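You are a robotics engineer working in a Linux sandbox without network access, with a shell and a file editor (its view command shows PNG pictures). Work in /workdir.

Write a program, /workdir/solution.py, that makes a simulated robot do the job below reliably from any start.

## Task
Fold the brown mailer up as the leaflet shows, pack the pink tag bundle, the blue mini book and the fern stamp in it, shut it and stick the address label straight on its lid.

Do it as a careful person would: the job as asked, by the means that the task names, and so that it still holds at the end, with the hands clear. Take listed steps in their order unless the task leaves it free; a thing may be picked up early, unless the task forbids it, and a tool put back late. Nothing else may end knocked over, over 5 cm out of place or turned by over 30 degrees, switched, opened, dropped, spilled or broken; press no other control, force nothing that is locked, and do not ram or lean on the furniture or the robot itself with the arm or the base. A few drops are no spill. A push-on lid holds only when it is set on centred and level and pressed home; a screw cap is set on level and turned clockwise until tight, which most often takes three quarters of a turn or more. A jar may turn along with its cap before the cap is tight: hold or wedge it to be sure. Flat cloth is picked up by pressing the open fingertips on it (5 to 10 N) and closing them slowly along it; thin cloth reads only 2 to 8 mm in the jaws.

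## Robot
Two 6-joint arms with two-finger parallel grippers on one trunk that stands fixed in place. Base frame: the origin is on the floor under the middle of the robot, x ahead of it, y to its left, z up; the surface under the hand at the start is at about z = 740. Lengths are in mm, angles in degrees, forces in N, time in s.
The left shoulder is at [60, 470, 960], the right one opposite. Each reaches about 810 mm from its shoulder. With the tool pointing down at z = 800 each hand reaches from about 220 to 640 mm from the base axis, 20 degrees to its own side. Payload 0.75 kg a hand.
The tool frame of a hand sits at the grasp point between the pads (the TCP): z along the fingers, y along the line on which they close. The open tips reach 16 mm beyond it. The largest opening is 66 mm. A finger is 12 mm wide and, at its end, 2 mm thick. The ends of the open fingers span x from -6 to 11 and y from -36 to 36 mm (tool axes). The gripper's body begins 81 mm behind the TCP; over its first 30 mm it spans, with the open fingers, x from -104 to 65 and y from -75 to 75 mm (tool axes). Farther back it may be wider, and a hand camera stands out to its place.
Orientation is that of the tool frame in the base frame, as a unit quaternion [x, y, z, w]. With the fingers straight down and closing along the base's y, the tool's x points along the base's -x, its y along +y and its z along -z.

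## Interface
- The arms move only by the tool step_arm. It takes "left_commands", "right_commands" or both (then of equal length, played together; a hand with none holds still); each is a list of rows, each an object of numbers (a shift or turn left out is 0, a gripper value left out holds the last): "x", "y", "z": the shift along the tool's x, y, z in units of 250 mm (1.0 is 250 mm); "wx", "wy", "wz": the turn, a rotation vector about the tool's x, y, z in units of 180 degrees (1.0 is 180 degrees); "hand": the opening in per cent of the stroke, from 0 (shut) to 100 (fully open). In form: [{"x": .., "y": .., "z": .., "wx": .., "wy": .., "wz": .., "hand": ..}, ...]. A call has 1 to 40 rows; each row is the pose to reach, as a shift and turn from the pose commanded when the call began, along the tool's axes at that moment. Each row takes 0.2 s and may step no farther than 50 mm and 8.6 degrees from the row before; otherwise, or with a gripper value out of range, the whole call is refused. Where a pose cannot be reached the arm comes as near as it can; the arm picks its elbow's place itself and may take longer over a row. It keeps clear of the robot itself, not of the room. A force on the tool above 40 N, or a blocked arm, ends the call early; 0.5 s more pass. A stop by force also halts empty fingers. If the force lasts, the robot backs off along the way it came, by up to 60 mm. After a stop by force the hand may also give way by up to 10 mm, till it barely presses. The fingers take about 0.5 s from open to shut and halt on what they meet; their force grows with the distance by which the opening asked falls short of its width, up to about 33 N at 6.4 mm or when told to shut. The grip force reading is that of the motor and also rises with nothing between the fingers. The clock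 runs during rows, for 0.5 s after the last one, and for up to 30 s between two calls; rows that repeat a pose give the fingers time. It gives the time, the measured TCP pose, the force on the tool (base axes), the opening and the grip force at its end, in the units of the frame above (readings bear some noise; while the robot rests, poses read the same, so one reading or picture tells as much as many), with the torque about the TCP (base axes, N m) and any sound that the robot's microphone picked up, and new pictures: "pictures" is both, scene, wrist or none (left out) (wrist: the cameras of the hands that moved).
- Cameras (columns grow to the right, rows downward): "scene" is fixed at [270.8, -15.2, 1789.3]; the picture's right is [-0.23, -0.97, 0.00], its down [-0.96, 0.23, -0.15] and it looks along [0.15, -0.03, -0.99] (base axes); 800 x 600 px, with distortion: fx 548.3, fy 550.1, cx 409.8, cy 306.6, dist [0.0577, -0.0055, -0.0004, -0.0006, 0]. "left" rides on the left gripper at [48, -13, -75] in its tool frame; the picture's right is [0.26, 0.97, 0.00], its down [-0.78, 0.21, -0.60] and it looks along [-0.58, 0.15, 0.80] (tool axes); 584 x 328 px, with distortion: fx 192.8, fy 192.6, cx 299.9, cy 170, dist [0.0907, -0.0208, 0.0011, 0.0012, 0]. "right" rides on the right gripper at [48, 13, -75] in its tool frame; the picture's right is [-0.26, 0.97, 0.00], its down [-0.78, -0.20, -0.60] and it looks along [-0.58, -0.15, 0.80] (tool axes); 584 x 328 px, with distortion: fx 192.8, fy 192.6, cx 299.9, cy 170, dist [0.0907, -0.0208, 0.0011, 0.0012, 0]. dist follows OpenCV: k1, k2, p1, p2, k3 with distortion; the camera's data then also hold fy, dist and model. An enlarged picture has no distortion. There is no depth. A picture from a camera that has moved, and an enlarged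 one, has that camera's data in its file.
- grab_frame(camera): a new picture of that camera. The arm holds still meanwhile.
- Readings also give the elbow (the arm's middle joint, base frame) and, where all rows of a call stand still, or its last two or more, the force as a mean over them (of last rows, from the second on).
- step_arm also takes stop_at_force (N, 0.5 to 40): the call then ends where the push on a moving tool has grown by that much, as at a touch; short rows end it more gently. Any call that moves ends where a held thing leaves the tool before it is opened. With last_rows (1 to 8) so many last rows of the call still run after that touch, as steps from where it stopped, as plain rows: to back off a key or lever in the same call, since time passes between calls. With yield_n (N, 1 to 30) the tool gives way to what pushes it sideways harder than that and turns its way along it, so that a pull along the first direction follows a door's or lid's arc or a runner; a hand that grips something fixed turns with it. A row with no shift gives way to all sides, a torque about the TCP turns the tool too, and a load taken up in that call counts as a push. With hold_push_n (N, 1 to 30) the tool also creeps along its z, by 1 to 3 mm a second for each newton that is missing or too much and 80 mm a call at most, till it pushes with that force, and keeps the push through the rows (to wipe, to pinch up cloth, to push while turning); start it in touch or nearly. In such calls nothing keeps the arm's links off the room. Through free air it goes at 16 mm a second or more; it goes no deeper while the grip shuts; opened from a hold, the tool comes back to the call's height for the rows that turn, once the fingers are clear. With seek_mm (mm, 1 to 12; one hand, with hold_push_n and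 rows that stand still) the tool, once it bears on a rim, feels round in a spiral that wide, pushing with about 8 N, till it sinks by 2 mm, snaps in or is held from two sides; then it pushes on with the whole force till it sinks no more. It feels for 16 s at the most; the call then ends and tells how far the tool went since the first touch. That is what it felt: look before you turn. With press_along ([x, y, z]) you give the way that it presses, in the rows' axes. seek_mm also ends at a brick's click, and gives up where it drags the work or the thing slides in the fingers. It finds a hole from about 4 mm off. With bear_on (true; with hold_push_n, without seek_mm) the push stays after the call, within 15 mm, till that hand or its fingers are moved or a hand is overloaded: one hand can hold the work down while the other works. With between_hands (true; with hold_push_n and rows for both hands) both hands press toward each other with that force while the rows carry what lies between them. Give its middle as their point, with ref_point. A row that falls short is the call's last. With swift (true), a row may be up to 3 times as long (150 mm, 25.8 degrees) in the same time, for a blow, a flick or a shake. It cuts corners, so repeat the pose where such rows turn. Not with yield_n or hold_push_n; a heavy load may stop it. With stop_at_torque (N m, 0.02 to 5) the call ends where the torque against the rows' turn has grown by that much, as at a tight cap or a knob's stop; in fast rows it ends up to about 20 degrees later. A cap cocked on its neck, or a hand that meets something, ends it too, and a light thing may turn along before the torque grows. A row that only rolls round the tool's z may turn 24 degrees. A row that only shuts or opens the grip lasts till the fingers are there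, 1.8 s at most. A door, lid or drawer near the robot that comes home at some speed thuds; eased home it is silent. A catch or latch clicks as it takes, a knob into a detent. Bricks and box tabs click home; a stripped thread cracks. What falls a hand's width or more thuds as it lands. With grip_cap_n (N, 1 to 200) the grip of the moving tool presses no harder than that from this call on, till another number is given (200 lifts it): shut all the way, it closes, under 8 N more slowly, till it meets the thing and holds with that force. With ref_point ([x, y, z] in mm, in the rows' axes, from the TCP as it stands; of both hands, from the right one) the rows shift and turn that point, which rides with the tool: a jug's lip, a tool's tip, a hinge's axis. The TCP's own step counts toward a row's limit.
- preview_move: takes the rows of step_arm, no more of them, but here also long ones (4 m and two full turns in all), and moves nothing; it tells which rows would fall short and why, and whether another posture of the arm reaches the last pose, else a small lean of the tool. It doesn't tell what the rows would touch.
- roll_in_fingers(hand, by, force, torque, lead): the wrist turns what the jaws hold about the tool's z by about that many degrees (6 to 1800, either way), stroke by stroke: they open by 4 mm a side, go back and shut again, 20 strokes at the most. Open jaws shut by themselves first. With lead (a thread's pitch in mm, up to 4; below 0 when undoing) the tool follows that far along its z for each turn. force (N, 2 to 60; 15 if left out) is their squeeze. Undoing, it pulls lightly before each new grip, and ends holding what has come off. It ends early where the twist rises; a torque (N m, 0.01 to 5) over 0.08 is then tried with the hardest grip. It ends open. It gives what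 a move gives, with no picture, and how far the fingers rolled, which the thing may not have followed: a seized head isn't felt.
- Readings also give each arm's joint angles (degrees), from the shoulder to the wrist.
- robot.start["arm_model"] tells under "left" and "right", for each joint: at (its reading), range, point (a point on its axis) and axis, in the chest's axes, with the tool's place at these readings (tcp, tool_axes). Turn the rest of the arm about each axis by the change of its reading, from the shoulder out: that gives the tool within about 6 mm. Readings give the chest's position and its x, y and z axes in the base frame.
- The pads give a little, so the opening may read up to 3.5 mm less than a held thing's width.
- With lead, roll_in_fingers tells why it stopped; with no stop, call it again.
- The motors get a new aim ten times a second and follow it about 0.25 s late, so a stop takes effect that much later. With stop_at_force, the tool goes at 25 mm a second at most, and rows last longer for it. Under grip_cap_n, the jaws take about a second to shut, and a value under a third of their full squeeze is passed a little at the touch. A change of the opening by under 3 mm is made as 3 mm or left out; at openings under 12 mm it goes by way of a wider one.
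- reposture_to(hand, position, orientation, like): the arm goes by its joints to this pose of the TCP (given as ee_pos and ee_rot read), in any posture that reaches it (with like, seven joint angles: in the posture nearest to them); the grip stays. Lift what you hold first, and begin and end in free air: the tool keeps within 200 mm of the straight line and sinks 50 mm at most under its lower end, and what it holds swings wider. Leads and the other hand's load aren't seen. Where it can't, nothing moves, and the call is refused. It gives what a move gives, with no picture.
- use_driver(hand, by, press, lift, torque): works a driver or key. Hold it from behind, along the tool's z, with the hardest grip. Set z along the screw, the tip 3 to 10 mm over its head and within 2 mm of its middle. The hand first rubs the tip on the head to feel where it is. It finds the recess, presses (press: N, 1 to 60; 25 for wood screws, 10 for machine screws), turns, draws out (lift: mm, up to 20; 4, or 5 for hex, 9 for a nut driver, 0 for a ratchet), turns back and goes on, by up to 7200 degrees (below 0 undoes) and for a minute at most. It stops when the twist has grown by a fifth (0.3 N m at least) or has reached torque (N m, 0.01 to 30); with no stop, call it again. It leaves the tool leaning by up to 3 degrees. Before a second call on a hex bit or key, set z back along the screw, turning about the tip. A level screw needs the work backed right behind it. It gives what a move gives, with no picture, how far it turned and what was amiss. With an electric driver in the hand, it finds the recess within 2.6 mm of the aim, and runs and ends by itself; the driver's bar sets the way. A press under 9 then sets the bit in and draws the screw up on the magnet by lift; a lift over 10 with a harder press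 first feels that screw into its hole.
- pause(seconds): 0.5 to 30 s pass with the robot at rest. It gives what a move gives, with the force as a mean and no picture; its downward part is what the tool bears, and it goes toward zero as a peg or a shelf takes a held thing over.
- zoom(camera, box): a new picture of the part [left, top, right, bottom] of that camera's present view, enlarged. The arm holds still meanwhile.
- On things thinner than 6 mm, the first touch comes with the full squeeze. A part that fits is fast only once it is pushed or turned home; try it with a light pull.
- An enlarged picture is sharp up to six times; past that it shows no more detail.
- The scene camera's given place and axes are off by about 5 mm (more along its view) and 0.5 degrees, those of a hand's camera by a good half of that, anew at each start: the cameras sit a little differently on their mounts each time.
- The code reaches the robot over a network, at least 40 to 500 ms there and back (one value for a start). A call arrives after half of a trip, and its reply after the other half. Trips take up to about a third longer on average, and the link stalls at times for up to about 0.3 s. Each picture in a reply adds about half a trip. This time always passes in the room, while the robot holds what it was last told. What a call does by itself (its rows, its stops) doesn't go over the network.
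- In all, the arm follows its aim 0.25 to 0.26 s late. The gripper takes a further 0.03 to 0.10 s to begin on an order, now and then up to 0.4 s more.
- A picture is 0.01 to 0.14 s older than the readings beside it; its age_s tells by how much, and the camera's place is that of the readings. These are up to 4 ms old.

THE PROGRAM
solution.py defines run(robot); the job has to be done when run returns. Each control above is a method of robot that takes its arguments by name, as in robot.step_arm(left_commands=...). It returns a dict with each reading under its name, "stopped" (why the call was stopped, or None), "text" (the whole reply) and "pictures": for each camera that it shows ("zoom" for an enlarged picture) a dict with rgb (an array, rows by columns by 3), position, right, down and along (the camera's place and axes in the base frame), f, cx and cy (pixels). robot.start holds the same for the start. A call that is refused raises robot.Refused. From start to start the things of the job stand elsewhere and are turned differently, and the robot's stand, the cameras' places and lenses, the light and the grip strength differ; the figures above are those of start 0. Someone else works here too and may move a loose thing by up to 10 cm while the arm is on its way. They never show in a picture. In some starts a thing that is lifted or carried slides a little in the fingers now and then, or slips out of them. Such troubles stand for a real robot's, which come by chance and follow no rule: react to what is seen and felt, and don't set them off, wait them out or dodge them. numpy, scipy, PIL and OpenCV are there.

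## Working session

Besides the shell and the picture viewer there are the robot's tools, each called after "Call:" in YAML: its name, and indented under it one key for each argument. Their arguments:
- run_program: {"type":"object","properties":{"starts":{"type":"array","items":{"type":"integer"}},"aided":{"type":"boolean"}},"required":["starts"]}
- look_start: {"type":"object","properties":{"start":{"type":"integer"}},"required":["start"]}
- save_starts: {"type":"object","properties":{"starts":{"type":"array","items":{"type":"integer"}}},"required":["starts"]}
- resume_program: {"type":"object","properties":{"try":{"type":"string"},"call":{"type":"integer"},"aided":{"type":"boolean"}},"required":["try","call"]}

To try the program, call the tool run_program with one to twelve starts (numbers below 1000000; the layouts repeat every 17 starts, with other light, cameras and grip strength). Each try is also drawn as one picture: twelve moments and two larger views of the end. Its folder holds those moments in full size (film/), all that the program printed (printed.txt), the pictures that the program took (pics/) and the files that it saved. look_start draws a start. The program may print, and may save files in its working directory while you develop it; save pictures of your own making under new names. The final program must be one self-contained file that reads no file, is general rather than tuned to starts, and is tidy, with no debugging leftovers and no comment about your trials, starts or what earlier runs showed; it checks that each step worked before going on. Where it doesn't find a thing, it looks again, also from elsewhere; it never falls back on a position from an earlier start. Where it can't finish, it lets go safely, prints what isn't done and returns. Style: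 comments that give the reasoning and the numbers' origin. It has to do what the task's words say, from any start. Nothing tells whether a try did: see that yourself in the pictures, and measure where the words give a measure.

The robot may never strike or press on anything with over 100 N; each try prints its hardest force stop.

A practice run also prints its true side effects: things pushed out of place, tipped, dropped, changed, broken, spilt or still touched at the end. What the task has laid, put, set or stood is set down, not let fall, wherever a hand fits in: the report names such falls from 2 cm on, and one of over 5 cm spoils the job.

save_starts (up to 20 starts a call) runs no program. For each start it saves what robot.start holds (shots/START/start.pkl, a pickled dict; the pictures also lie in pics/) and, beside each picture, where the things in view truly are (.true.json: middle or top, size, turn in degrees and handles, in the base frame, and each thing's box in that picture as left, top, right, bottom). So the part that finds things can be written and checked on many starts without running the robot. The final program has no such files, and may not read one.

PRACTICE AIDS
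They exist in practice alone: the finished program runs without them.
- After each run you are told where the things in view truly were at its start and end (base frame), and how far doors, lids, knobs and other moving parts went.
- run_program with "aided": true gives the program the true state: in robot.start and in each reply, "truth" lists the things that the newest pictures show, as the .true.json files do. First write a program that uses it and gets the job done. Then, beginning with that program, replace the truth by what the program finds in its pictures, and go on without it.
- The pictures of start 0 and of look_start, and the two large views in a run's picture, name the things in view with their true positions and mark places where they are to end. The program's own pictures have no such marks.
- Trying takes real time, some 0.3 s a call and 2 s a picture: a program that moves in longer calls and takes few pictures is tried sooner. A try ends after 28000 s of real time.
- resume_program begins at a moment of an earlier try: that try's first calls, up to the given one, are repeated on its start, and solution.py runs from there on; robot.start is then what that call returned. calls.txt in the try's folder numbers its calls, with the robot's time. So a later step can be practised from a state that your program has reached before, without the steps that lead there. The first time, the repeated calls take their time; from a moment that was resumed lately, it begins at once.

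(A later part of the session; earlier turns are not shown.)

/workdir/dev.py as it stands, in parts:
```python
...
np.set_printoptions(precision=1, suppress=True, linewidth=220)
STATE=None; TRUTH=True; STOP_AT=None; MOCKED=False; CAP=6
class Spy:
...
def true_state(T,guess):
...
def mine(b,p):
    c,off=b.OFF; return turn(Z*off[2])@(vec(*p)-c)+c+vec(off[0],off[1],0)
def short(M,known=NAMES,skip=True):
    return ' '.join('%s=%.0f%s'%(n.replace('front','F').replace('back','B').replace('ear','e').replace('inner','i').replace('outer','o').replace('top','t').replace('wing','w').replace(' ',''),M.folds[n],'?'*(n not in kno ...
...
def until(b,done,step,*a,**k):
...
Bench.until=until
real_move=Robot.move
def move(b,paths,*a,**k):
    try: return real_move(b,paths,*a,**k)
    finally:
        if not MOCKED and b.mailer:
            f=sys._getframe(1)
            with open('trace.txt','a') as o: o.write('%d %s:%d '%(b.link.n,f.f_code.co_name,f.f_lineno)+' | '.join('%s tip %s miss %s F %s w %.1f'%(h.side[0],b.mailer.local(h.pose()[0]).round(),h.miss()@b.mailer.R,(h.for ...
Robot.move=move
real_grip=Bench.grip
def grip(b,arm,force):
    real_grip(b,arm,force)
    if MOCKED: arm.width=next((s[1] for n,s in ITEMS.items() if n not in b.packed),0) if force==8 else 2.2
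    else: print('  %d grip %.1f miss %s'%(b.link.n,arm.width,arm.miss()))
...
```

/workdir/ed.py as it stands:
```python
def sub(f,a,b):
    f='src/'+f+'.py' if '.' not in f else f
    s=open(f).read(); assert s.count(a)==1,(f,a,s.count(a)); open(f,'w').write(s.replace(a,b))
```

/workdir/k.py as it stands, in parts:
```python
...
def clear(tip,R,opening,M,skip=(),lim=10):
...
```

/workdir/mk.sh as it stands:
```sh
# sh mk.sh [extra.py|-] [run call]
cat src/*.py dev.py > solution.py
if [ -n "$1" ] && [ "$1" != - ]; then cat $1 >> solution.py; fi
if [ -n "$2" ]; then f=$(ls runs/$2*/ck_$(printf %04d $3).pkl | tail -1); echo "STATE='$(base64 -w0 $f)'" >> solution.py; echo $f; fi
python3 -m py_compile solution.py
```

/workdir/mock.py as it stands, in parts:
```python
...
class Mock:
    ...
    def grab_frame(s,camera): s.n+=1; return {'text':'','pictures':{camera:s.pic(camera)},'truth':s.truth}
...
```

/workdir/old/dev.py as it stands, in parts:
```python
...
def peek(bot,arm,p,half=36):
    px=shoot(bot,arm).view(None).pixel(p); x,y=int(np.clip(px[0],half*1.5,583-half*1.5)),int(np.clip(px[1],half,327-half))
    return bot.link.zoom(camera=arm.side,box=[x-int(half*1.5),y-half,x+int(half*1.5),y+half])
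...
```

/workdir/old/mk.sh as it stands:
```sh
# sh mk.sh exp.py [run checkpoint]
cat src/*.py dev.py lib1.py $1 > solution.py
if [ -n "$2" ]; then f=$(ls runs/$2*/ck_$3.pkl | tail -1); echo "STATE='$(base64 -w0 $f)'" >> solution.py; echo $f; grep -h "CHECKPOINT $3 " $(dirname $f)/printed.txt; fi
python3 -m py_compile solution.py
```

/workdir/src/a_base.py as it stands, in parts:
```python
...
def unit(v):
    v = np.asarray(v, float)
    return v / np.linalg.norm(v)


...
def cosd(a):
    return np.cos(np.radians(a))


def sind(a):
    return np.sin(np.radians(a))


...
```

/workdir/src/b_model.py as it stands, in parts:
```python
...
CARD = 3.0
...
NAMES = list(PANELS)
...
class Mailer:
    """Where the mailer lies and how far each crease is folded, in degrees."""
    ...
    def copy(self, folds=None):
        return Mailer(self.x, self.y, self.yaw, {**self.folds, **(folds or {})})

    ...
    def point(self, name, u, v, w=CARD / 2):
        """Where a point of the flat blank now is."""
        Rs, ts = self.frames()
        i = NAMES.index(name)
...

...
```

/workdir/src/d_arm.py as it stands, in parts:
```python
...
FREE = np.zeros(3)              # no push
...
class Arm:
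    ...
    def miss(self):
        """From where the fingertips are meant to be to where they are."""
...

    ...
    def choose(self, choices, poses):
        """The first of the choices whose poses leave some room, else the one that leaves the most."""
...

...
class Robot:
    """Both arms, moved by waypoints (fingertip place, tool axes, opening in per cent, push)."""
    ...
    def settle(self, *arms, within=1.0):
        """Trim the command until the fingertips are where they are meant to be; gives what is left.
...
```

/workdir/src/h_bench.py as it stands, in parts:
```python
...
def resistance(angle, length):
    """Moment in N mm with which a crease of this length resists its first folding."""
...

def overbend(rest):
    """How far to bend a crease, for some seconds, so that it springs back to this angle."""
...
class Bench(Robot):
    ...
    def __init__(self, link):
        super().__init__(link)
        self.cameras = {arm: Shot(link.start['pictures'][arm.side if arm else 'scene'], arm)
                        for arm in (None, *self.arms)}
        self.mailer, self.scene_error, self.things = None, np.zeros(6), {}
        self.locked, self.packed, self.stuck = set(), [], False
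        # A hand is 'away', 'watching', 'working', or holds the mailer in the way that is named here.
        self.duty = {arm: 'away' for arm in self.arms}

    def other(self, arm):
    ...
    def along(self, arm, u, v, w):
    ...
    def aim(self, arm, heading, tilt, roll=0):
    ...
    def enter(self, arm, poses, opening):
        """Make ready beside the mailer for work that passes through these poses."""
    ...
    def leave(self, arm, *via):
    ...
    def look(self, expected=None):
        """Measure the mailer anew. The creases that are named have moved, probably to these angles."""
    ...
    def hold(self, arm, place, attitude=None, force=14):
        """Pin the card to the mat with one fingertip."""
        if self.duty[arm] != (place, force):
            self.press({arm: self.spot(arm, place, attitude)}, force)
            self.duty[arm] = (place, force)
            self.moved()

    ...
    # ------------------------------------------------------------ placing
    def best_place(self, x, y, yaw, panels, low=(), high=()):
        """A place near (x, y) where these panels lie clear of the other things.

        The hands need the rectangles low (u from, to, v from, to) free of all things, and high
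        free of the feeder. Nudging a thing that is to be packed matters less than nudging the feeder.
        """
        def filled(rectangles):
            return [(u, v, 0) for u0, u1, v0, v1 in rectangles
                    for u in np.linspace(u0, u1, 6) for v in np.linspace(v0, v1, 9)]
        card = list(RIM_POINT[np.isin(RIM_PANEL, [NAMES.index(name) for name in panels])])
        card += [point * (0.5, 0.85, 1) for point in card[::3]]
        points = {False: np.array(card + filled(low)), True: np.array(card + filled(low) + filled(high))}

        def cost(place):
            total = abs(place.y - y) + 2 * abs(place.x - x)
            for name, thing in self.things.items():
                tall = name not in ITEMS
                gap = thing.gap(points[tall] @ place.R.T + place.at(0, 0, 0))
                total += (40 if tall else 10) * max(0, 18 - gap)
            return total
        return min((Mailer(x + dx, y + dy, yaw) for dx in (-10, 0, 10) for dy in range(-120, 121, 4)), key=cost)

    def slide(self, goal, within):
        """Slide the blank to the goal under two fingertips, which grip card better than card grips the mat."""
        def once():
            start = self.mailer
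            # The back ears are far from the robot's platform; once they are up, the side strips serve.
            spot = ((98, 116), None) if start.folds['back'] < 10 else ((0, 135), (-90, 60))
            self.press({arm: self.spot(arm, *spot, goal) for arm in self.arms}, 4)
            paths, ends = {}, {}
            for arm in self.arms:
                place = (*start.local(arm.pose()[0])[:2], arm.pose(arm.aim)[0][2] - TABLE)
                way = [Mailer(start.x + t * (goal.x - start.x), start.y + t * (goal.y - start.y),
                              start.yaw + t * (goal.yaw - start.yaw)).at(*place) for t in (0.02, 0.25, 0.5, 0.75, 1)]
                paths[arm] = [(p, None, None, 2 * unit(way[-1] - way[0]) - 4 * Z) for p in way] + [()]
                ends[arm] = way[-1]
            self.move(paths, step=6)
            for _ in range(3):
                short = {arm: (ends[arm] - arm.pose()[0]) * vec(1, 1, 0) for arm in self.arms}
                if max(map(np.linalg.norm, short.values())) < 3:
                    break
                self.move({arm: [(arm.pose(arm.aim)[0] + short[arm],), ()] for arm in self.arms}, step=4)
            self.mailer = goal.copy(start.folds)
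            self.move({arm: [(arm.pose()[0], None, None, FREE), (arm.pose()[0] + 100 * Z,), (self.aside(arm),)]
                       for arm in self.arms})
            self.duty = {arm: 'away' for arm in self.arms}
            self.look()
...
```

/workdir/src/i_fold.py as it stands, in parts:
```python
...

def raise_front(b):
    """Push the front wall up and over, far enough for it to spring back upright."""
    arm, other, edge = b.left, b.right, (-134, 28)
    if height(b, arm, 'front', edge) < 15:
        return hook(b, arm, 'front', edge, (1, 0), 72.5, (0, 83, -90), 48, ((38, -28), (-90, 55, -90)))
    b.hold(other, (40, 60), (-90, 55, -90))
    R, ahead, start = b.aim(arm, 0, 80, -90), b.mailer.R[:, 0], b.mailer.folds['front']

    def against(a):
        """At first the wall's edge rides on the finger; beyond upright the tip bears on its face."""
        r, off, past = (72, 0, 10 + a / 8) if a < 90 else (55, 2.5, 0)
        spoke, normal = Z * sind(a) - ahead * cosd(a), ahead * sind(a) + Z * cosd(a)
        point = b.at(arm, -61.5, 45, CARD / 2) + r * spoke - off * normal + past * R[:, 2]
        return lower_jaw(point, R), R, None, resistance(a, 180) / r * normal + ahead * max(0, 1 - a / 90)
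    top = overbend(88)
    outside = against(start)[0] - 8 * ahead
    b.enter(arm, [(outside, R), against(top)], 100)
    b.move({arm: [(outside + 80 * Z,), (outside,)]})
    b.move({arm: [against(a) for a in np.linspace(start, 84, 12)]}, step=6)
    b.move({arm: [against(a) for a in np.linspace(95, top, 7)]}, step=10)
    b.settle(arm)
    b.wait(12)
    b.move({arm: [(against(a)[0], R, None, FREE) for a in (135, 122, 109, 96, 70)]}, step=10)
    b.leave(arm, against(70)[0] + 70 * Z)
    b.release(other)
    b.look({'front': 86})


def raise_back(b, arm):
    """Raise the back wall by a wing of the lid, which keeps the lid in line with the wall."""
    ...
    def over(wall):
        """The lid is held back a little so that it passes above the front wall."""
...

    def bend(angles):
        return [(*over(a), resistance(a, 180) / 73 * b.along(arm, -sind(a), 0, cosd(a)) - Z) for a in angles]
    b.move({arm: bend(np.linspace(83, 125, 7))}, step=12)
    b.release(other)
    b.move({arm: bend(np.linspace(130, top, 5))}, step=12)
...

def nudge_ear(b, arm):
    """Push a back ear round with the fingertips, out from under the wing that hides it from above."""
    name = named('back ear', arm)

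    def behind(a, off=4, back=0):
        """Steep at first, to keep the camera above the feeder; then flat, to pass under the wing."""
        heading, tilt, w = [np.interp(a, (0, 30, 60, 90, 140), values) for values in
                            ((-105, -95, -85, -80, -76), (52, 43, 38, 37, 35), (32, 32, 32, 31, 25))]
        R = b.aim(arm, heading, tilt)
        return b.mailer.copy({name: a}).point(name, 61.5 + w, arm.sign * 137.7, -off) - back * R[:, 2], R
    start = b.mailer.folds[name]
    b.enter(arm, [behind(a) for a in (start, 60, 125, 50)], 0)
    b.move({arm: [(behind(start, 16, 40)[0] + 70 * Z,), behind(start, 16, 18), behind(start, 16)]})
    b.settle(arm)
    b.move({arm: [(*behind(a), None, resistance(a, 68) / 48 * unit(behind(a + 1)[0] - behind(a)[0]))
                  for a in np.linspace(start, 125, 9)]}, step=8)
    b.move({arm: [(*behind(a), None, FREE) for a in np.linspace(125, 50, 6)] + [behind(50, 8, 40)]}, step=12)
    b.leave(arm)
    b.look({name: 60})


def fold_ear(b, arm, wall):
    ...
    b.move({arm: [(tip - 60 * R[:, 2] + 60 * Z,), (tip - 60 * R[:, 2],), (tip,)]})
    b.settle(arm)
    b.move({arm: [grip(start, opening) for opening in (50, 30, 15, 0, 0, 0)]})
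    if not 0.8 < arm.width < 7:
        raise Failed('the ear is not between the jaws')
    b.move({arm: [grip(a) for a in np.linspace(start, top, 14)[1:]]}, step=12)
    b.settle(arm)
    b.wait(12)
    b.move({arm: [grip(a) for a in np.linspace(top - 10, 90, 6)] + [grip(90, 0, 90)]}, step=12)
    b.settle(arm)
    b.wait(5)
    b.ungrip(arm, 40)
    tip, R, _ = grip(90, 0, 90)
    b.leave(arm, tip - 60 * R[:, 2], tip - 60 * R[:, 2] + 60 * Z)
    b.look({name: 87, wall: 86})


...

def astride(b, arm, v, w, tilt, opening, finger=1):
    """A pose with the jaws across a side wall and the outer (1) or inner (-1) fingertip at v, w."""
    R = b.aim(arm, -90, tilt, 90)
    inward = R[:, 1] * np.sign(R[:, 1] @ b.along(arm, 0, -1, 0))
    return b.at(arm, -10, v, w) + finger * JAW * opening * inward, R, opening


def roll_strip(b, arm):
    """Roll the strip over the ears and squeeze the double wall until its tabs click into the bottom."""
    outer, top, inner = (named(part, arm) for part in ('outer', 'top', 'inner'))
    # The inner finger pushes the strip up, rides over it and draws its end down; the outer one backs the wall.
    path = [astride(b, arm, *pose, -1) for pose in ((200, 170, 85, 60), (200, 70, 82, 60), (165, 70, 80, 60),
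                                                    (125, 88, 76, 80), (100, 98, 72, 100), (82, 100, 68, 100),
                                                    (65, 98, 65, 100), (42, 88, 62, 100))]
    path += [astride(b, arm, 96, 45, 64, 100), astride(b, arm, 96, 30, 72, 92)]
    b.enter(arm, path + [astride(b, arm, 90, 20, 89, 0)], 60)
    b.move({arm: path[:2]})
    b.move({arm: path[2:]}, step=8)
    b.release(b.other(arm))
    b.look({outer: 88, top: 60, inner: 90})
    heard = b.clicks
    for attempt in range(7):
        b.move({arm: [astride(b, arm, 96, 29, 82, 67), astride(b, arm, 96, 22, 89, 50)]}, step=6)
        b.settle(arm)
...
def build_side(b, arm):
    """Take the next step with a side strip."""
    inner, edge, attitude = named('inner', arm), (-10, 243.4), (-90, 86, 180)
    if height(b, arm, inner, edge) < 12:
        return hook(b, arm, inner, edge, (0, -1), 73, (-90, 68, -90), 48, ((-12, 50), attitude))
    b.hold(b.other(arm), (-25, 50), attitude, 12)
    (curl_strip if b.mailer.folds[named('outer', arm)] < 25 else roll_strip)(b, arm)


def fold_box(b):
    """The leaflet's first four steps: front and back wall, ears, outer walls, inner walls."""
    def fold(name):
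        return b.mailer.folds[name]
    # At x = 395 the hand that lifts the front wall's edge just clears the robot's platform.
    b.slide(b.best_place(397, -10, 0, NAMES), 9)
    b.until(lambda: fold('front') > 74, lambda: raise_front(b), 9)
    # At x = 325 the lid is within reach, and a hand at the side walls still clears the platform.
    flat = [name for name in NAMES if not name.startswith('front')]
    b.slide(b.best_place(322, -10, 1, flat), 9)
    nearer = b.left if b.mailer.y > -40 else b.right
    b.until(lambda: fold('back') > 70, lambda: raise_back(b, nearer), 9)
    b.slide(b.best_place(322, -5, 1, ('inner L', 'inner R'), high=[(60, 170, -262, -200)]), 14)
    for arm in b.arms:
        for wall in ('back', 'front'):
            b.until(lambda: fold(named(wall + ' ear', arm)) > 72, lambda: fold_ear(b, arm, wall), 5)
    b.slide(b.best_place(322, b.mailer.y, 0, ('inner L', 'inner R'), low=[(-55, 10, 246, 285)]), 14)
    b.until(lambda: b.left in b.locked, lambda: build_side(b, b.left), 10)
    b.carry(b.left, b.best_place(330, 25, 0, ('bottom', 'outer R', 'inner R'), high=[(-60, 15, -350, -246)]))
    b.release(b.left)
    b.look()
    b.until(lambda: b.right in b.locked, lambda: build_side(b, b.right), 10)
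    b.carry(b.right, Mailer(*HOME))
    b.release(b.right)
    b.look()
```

```bash
cd /workdir; cat ed.py; cat > /tmp/e.py <<'E'
from ed import sub
f='src/i_fold.py'
sub(f,"""(0, 83, -90), 48, ((38, -28), (-90, 55, -90)))""","""(0, 77, -90), 48, ((38, -28), (-90, 55, -90)))""")
sub(f,"""    top = overbend(88)
    outside""","""    # The jaws' play takes 8 degrees off the bend; a second go adds what the first fell short by.
    top = b.bent['front'] = min(163, b.bent['front'] + (88 - start) / 0.64 if start > 70 else overbend(88) + 8)
    outside""")
sub(f,"""np.linspace(start, 84, 12)]}, step=6)""","""np.linspace(start, 86, 12)]}, step=6)""")
sub(f,"""(135, 122, 109, 96, 70)]""","""(140, 125, 110, 96, 70)]""")
sub(f,"""    def bend(angles):
        return [(*over(a), resistance(a, 180) / 73 * b.along(arm, -sind(a), 0, cosd(a)) - Z) for a in angles]
    b.move({arm: bend(np.linspace(83, 125, 7))}, step=12)
""","""    def bend(angles):
        return [(*over(a), resistance(a, 180) / 73 * b.along(arm, -sind(a), 0, cosd(a)) - Z) for a in angles]
    b.move({arm: bend(np.linspace(83, 125, 7)), other: [(None, None, None, b.along(arm, 1.5, 0, -6))]}, step=12)
""")
sub(f,"""def nudge_ear(b, arm):""",'''def bend_back(b, arm):
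    """Press the back wall over with the fingertips: through the lid it cannot be bent far enough to stay."""
    def against(a, off=3, back=0):
        """The tips slide down the wall as they push, and their friction keeps the blank on its place."""
        heading, tilt, r = [np.interp(a, (85, 110, 150), values) for values in
                            ((-135, -130, -120), (24, 36, 58), (60, 55, 50))]
        R = b.aim(arm, heading, tilt)
        return b.mailer.copy({'back': a}).point('back', 61.5 + r, arm.sign * 72, -off) - back * R[:, 2], R
    start = b.mailer.folds['back'] - 4
    top = b.bent['back'] = min(160, b.bent['back'] + 4)
    b.enter(arm, [against(start, 12, 50)] + [against(a) for a in (start, 110, top)], 0)
    b.move({arm: [(against(start, 12, 50)[0] + b.along(arm, 0, 110, 50),), against(start, 12, 50), against(start, 8)]})
    b.move({arm: [(*against(a), None, -np.interp(a, (95, 150), (0, 3)) * Z) for a in np.linspace(start, top, 12)]}, step=6)
    b.settle(arm)
    b.wait(12)
    b.move({arm: [(*against(a), None, FREE) for a in np.linspace(top - 8, 85, 8)] + [against(85, 12, 50)]}, step=8)
    b.leave(arm, against(85, 12, 50)[0] + b.along(arm, 0, 110, 50))
    b.look({'back': 92, 'lid': 0, 'back ear L': -15, 'back ear R': -15})


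def nudge_ear(b, arm):''')
sub(f,"""[grip(90, 0, 90)]}, step=12)""","""[grip(90, 0, 89)]}, step=12)""")
sub(f,"""    tip, R, _ = grip(90, 0, 90)""","""    tip, R, _ = grip(90, 0, 89)""")
sub(f,"""def astride(b, arm, v, w, tilt, opening, finger=1):""","""def astride(b, arm, v, w, tilt, opening, finger=1, skew=0):""")
sub(f,"""    R = b.aim(arm, -90, tilt, 90)
    inward""","""    R = b.aim(arm, skew - 90, tilt, 90)
    inward""")
sub(f,"""    # The inner finger pushes the strip up, rides over it and draws its end down; the outer one backs the wall.
    path = [astride(b, arm, *pose, -1) for pose in ((200, 170, 85, 60), (200, 70, 82, 60), (165, 70, 80, 60),
                                                    (125, 88, 76, 80), (100, 98, 72, 100), (82, 100, 68, 100),
                                                    (65, 98, 65, 100), (42, 88, 62, 100))]
    path += [astride(b, arm, 96, 45, 64, 100), astride(b, arm, 96, 30, 72, 92)]
""","""
    def rolling(skew):
        \"\"\"The inner finger pushes the strip up, rides over it and draws its end down; the outer one backs the wall.\"\"\"
        inside = ((200, 170, 85, 60), (200, 70, 82, 60), (165, 70, 80, 60), (125, 88, 76, 80),
                  (100, 98, 72, 100), (82, 100, 68, 100), (65, 98, 65, 100), (42, 88, 62, 100))
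        return ([astride(b, arm, *pose, -1, skew) for pose in inside]
                + [astride(b, arm, *pose, 1, skew) for pose in ((96, 45, 64, 100), (96, 30, 72, 92))])
    path = rolling(arm.choose((0, 4, 8, 12), rolling))
""")
sub(f,"""(0, -1), 73, (-90, 68, -90), 48,""","""(0, -1), 74, (-90, 68, -90), 63,""")
sub(f,"""    # At x = 395 the hand that lifts the front wall's edge just clears the robot's platform.
    b.slide(b.best_place(397, -10, 0, NAMES), 9)
    b.until(lambda: fold('front') > 74, lambda: raise_front(b), 9)""","""    # At x = 405 the hand that lifts the front wall's edge just clears the robot's platform.
    b.slide(b.best_place(410, -10, 0, NAMES, dxs=(0, 10)), 7)
    b.until(lambda: fold('front') > 84.5 or b.bent['front'] > 162, lambda: raise_front(b), 9)""")
sub(f,"""    b.until(lambda: fold('back') > 70, lambda: raise_back(b, nearer), 9)
""","""    b.until(lambda: fold('back') > 70, lambda: raise_back(b, nearer), 9)
    b.until(lambda: fold('back') > 90 or b.bent['back'] > 159, lambda: bend_back(b, nearer))
""")
f='src/h_bench.py'
sub(f,"""        self.locked, self.packed, self.stuck = set(), [], False
""","""        self.locked, self.packed, self.stuck = set(), [], False
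        self.bent = {'front': 148, 'back': 148}
""")
sub(f,"low=(), high=()):","low=(), high=(), dxs=(-10, 0, 10)):")
sub(f,"for dx in (-10, 0, 10) for","for dx in dxs for")
sub(f,"((0, 135), (-90, 60))","((30, 152), (-90, 60))")
sub(f,"2 * unit(way[-1] - way[0]) - 4 * Z","2.5 * unit(way[-1] - way[0]) - 4 * Z")
f='dev.py'
sub(f,"""real_move=Robot.move
""","""def peek(b,tag):
    if MOCKED: return
    b.link.truth.clear(); pics=list(b.link.pics)
    for c in('scene','left','right'): b.link.grab_frame(camera=c)
    T,known=true_state(b.link.truth,{})
    if T: print('  %d peek %s'%(b.link.n,tag),short(Mailer(*mine(b,(T.x,T.y,0))[:2],T.yaw+b.OFF[1][2],T.folds),known),'tilt',T.tilt)
real_wait=Robot.wait
def wait(b,seconds):
    real_wait(b,seconds)
    if PEEK and seconds>10 and sys._getframe(1).f_code.co_name!='fold_ear': peek(b,'dwell')
Robot.wait=wait
real_move=Robot.move
""")
sub(f,"""        if not MOCKED and b.mailer:
            f=sys._getframe(1)
""","""        if not MOCKED and b.mailer:
            f=sys._getframe(1)
            if PEEK and f.f_code.co_name=='hook' and len(next(iter(paths.values())))>15: peek(b,'hook %s'%[round(x) for x in next(iter(paths)).miss()])
""")
sub(f,"STATE=None;","PEEK=True; STATE=None;")
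E
python3 /tmp/e.py 2>&1 || PYTHONPATH=. python3 /tmp/e.py; sh mk.sh x1.py; python3 mock.py 0 4 6 9 11 16 2>&1 | cut -c1-170 | head -90
```

```text
def sub(f,a,b):
    f='src/'+f+'.py' if '.' not in f else f
    s=open(f).read(); assert s.count(a)==1,(f,a,s.count(a)); open(f,'w').write(s.replace(a,b))
place (410, -10, 0) 410 -30
place (322, -10, 1) 322 -18
place (322, -5, 1) 322 -21
MOCK call 195 move<move<fold_ear hands near 12.0
place (322, -18, 0) 322 -22
place (330, 25, 0) 330 25
MOCK call 499 move<move<stick_label right platform [ 189. -117.  837.]
The mailer is folded, packed, shut and labelled.

start 0 t 1125 calls 529
place (410, -10, 0) 410 -10
place (322, -10, 1) 322 -22
place (322, -5, 1) 322 -21
MOCK call 195 move<move<fold_ear hands near 12.0
place (322, -22, 0) 322 -62
place (330, 25, 0) 330 25
rating 3.0 right swing<stick_label F=86 B=86 lid=91 flap=88 FeL=87 BeL=87 wL=100 oL=90 tL=82 iL=98 FeR=87 BeR=87 wR=100 oR=90 tR=82 iR=98 @366,-20,0.0
MOCK call 492 move<move<stick_label right limit [-54.   7. 174. -84. -71. 112.]
MOCK call 513 move<move<stick_label right platform [ 189. -117.  837.]
The mailer is folded, packed, shut and labelled.

start 4 t 1154 calls 543
place (410, -10, 0) 410 42
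place (322, -10, 1) 322 -10
place (322, -5, 1) 322 63
MOCK call 168 move<move<fold_ear hands near 12.0
place (322, 63, 0) 322 63
MOCK call 260 move<move<curl_strip hands near 12.0
place (330, 25, 0) 330 25
The mailer is folded, packed, shut and labelled.

start 6 t 1150 calls 542
place (410, -10, 0) 410 -82
rating -1.5 left swing<raise_front<fold_box F=20 @410,-82,0.0
  from [ 42. -10. 115.  -7.  67. 134.]
     0 13 [ 67.  52.  62. -10.  62. 162.]
     1 -2 [ 57.  72.  19.  -8.  83. 147.]
  from [ 42. -10. 115. 173. -67. -46.]
     0 2 [ 67.  52.  62. 170. -62. -18.]
     1 -2 [ 57.  72.  19. 172. -83. -33.]
the left hand cannot reach [429. -37. 774.]
  FAILED at 52 raise_front:1095>move:1764>move:493>plan:1815>plan:486
start 9 t 106 calls 52
place (410, -10, 0) 410 38
place (322, -10, 1) 322 18
place (322, -5, 1) 322 51
MOCK call 168 move<move<fold_ear hands near 12.0
place (322, 51, 0) 322 47
MOCK call 260 move<move<curl_strip hands near 12.0
place (330, 25, 0) 330 29
MOCK call 512 move<move<stick_label right platform [190. -53. 838.]
The mailer is folded, packed, shut and labelled.

start 11 t 1148 calls 542
place (410, -10, 0) 410 -10
place (322, -10, 1) 322 -10
place (322, -5, 1) 322 -5
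MOCK call 155 move<move<fold_ear hands near 11.0
MOCK call 195 move<move<fold_ear hands near 11.0
place (322, -10, 0) 322 -50
place (330, 25, 0) 330 41
The mailer is folded, packed, shut and labelled.

start 16 t 1151 calls 543
```

```bash
cd /workdir; cat > /tmp/e.py <<'E'
from ed import sub
f='src/i_fold.py'
sub(f,"def raise_front(b):","def raise_front(b, arm):")
sub(f,"arm, other, edge = b.left, b.right, (-134, 28)","other, edge = b.other(arm), (-134, 28)")
sub(f,"lambda: raise_front(b), 9)","lambda: raise_front(b, nearer()), 9)")
sub(f,"""        return b.mailer.folds[name]
""","""        return b.mailer.folds[name]

    def nearer():
        return b.left if b.mailer.y > -20 else b.right
""")
sub(f,"""    nearer = b.left if b.mailer.y > -40 else b.right
""","")
sub(f,"raise_back(b, nearer)","raise_back(b, nearer())")
sub(f,"bend_back(b, nearer)","bend_back(b, nearer())")
E
PYTHONPATH=. python3 /tmp/e.py; sh mk.sh x1.py; python3 mock.py 0 1 2 3 4 5 6 7 8 9 10 11 12 13 14 15 16 2>&1 | cut -c1-150 | grep -v -E "^place|hands near 1[12]|stick_label|^$|The mailer" | head -60; sh mk.sh
```

```text
MOCK call 34 move<move<hook hands near 13.0
start 0 t 1125 calls 529
MOCK call 260 move<move<curl_strip hands near 13.0
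start 1 t 1153 calls 543
start 2 t 1149 calls 542
start 3 t 1129 calls 529
start 4 t 1154 calls 543
start 5 t 1128 calls 529
start 6 t 1150 calls 542
start 7 t 1132 calls 530
MOCK call 274 move<move<curl_strip hands near 13.0
start 8 t 1176 calls 556
rating -5.1 left swing<hold<hook  @410,-82,0.0
  from [ 16. -12. 124.  38.  63.  -0.]
     0 2 [49. 68. 22. 24. 64. 44.]
     1 -6 [49. 76. 25. 27. 54. 38.]
  FAILED at 24 raise_front:1079>hook:1047>hold:938>press:920>enter:834>swing:1809>swing:520
start 9 t 40 calls 24
MOCK call 260 move<move<curl_strip hands near 13.0
start 10 t 1153 calls 542
start 11 t 1148 calls 542
start 12 t 1150 calls 543
start 13 t 1153 calls 543
MOCK call 319 move<move<roll_strip hands near 13.0
start 14 t 1131 calls 529
start 15 t 1127 calls 529
start 16 t 1151 calls 543
```

```bash
cd /workdir; cat > /tmp/e.py <<'E'
from ed import sub
f='src/i_fold.py'
sub(f,"def raise_front(b, arm):","def raise_front(b):")
sub(f,"other, edge = b.other(arm), (-134, 28)","""# Both hands reach farthest near the robot's middle line.
    arm, other, v = b.left, b.right, np.clip(10 - b.mailer.y, 28, 70)
    edge = (-134, v)""")
sub(f,"((38, -28), (-90, 55, -90))","((38, -v), (-90, 55, -90))")
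sub(f,"-61.5, 45, CARD / 2)","-61.5, max(v, 45), CARD / 2)")
sub(f,"lambda: raise_front(b, nearer()), 9)","lambda: raise_front(b), 9)")
sub(f,"b.mailer.y > -20 else","b.mailer.y > -40 else")
sub('src/h_bench.py',"""        if self.duty[arm] != (place, force):""","""        if self.duty[arm] != (place, force):""")
E
PYTHONPATH=. python3 /tmp/e.py; sh mk.sh x1.py; python3 mock.py 0 4 9 11  2>&1 | cut -c1-150 | grep -v -E "^place|hands near 1[12]|stick_label|^$|The mailer" | head -60; sh mk.sh
```

```text
MOCK call 34 move<move<hook hands near 13.0
start 0 t 1125 calls 529
start 4 t 1154 calls 543
MOCK call 86 move<move<hook left limit [50. 66. 42. -1. 34.  1.]
MOCK call 155 move<move<fold_ear left limit [ 70.  66.  32. -31.  92. 107.]
start 9 t 1135 calls 529
start 11 t 1148 calls 542
```

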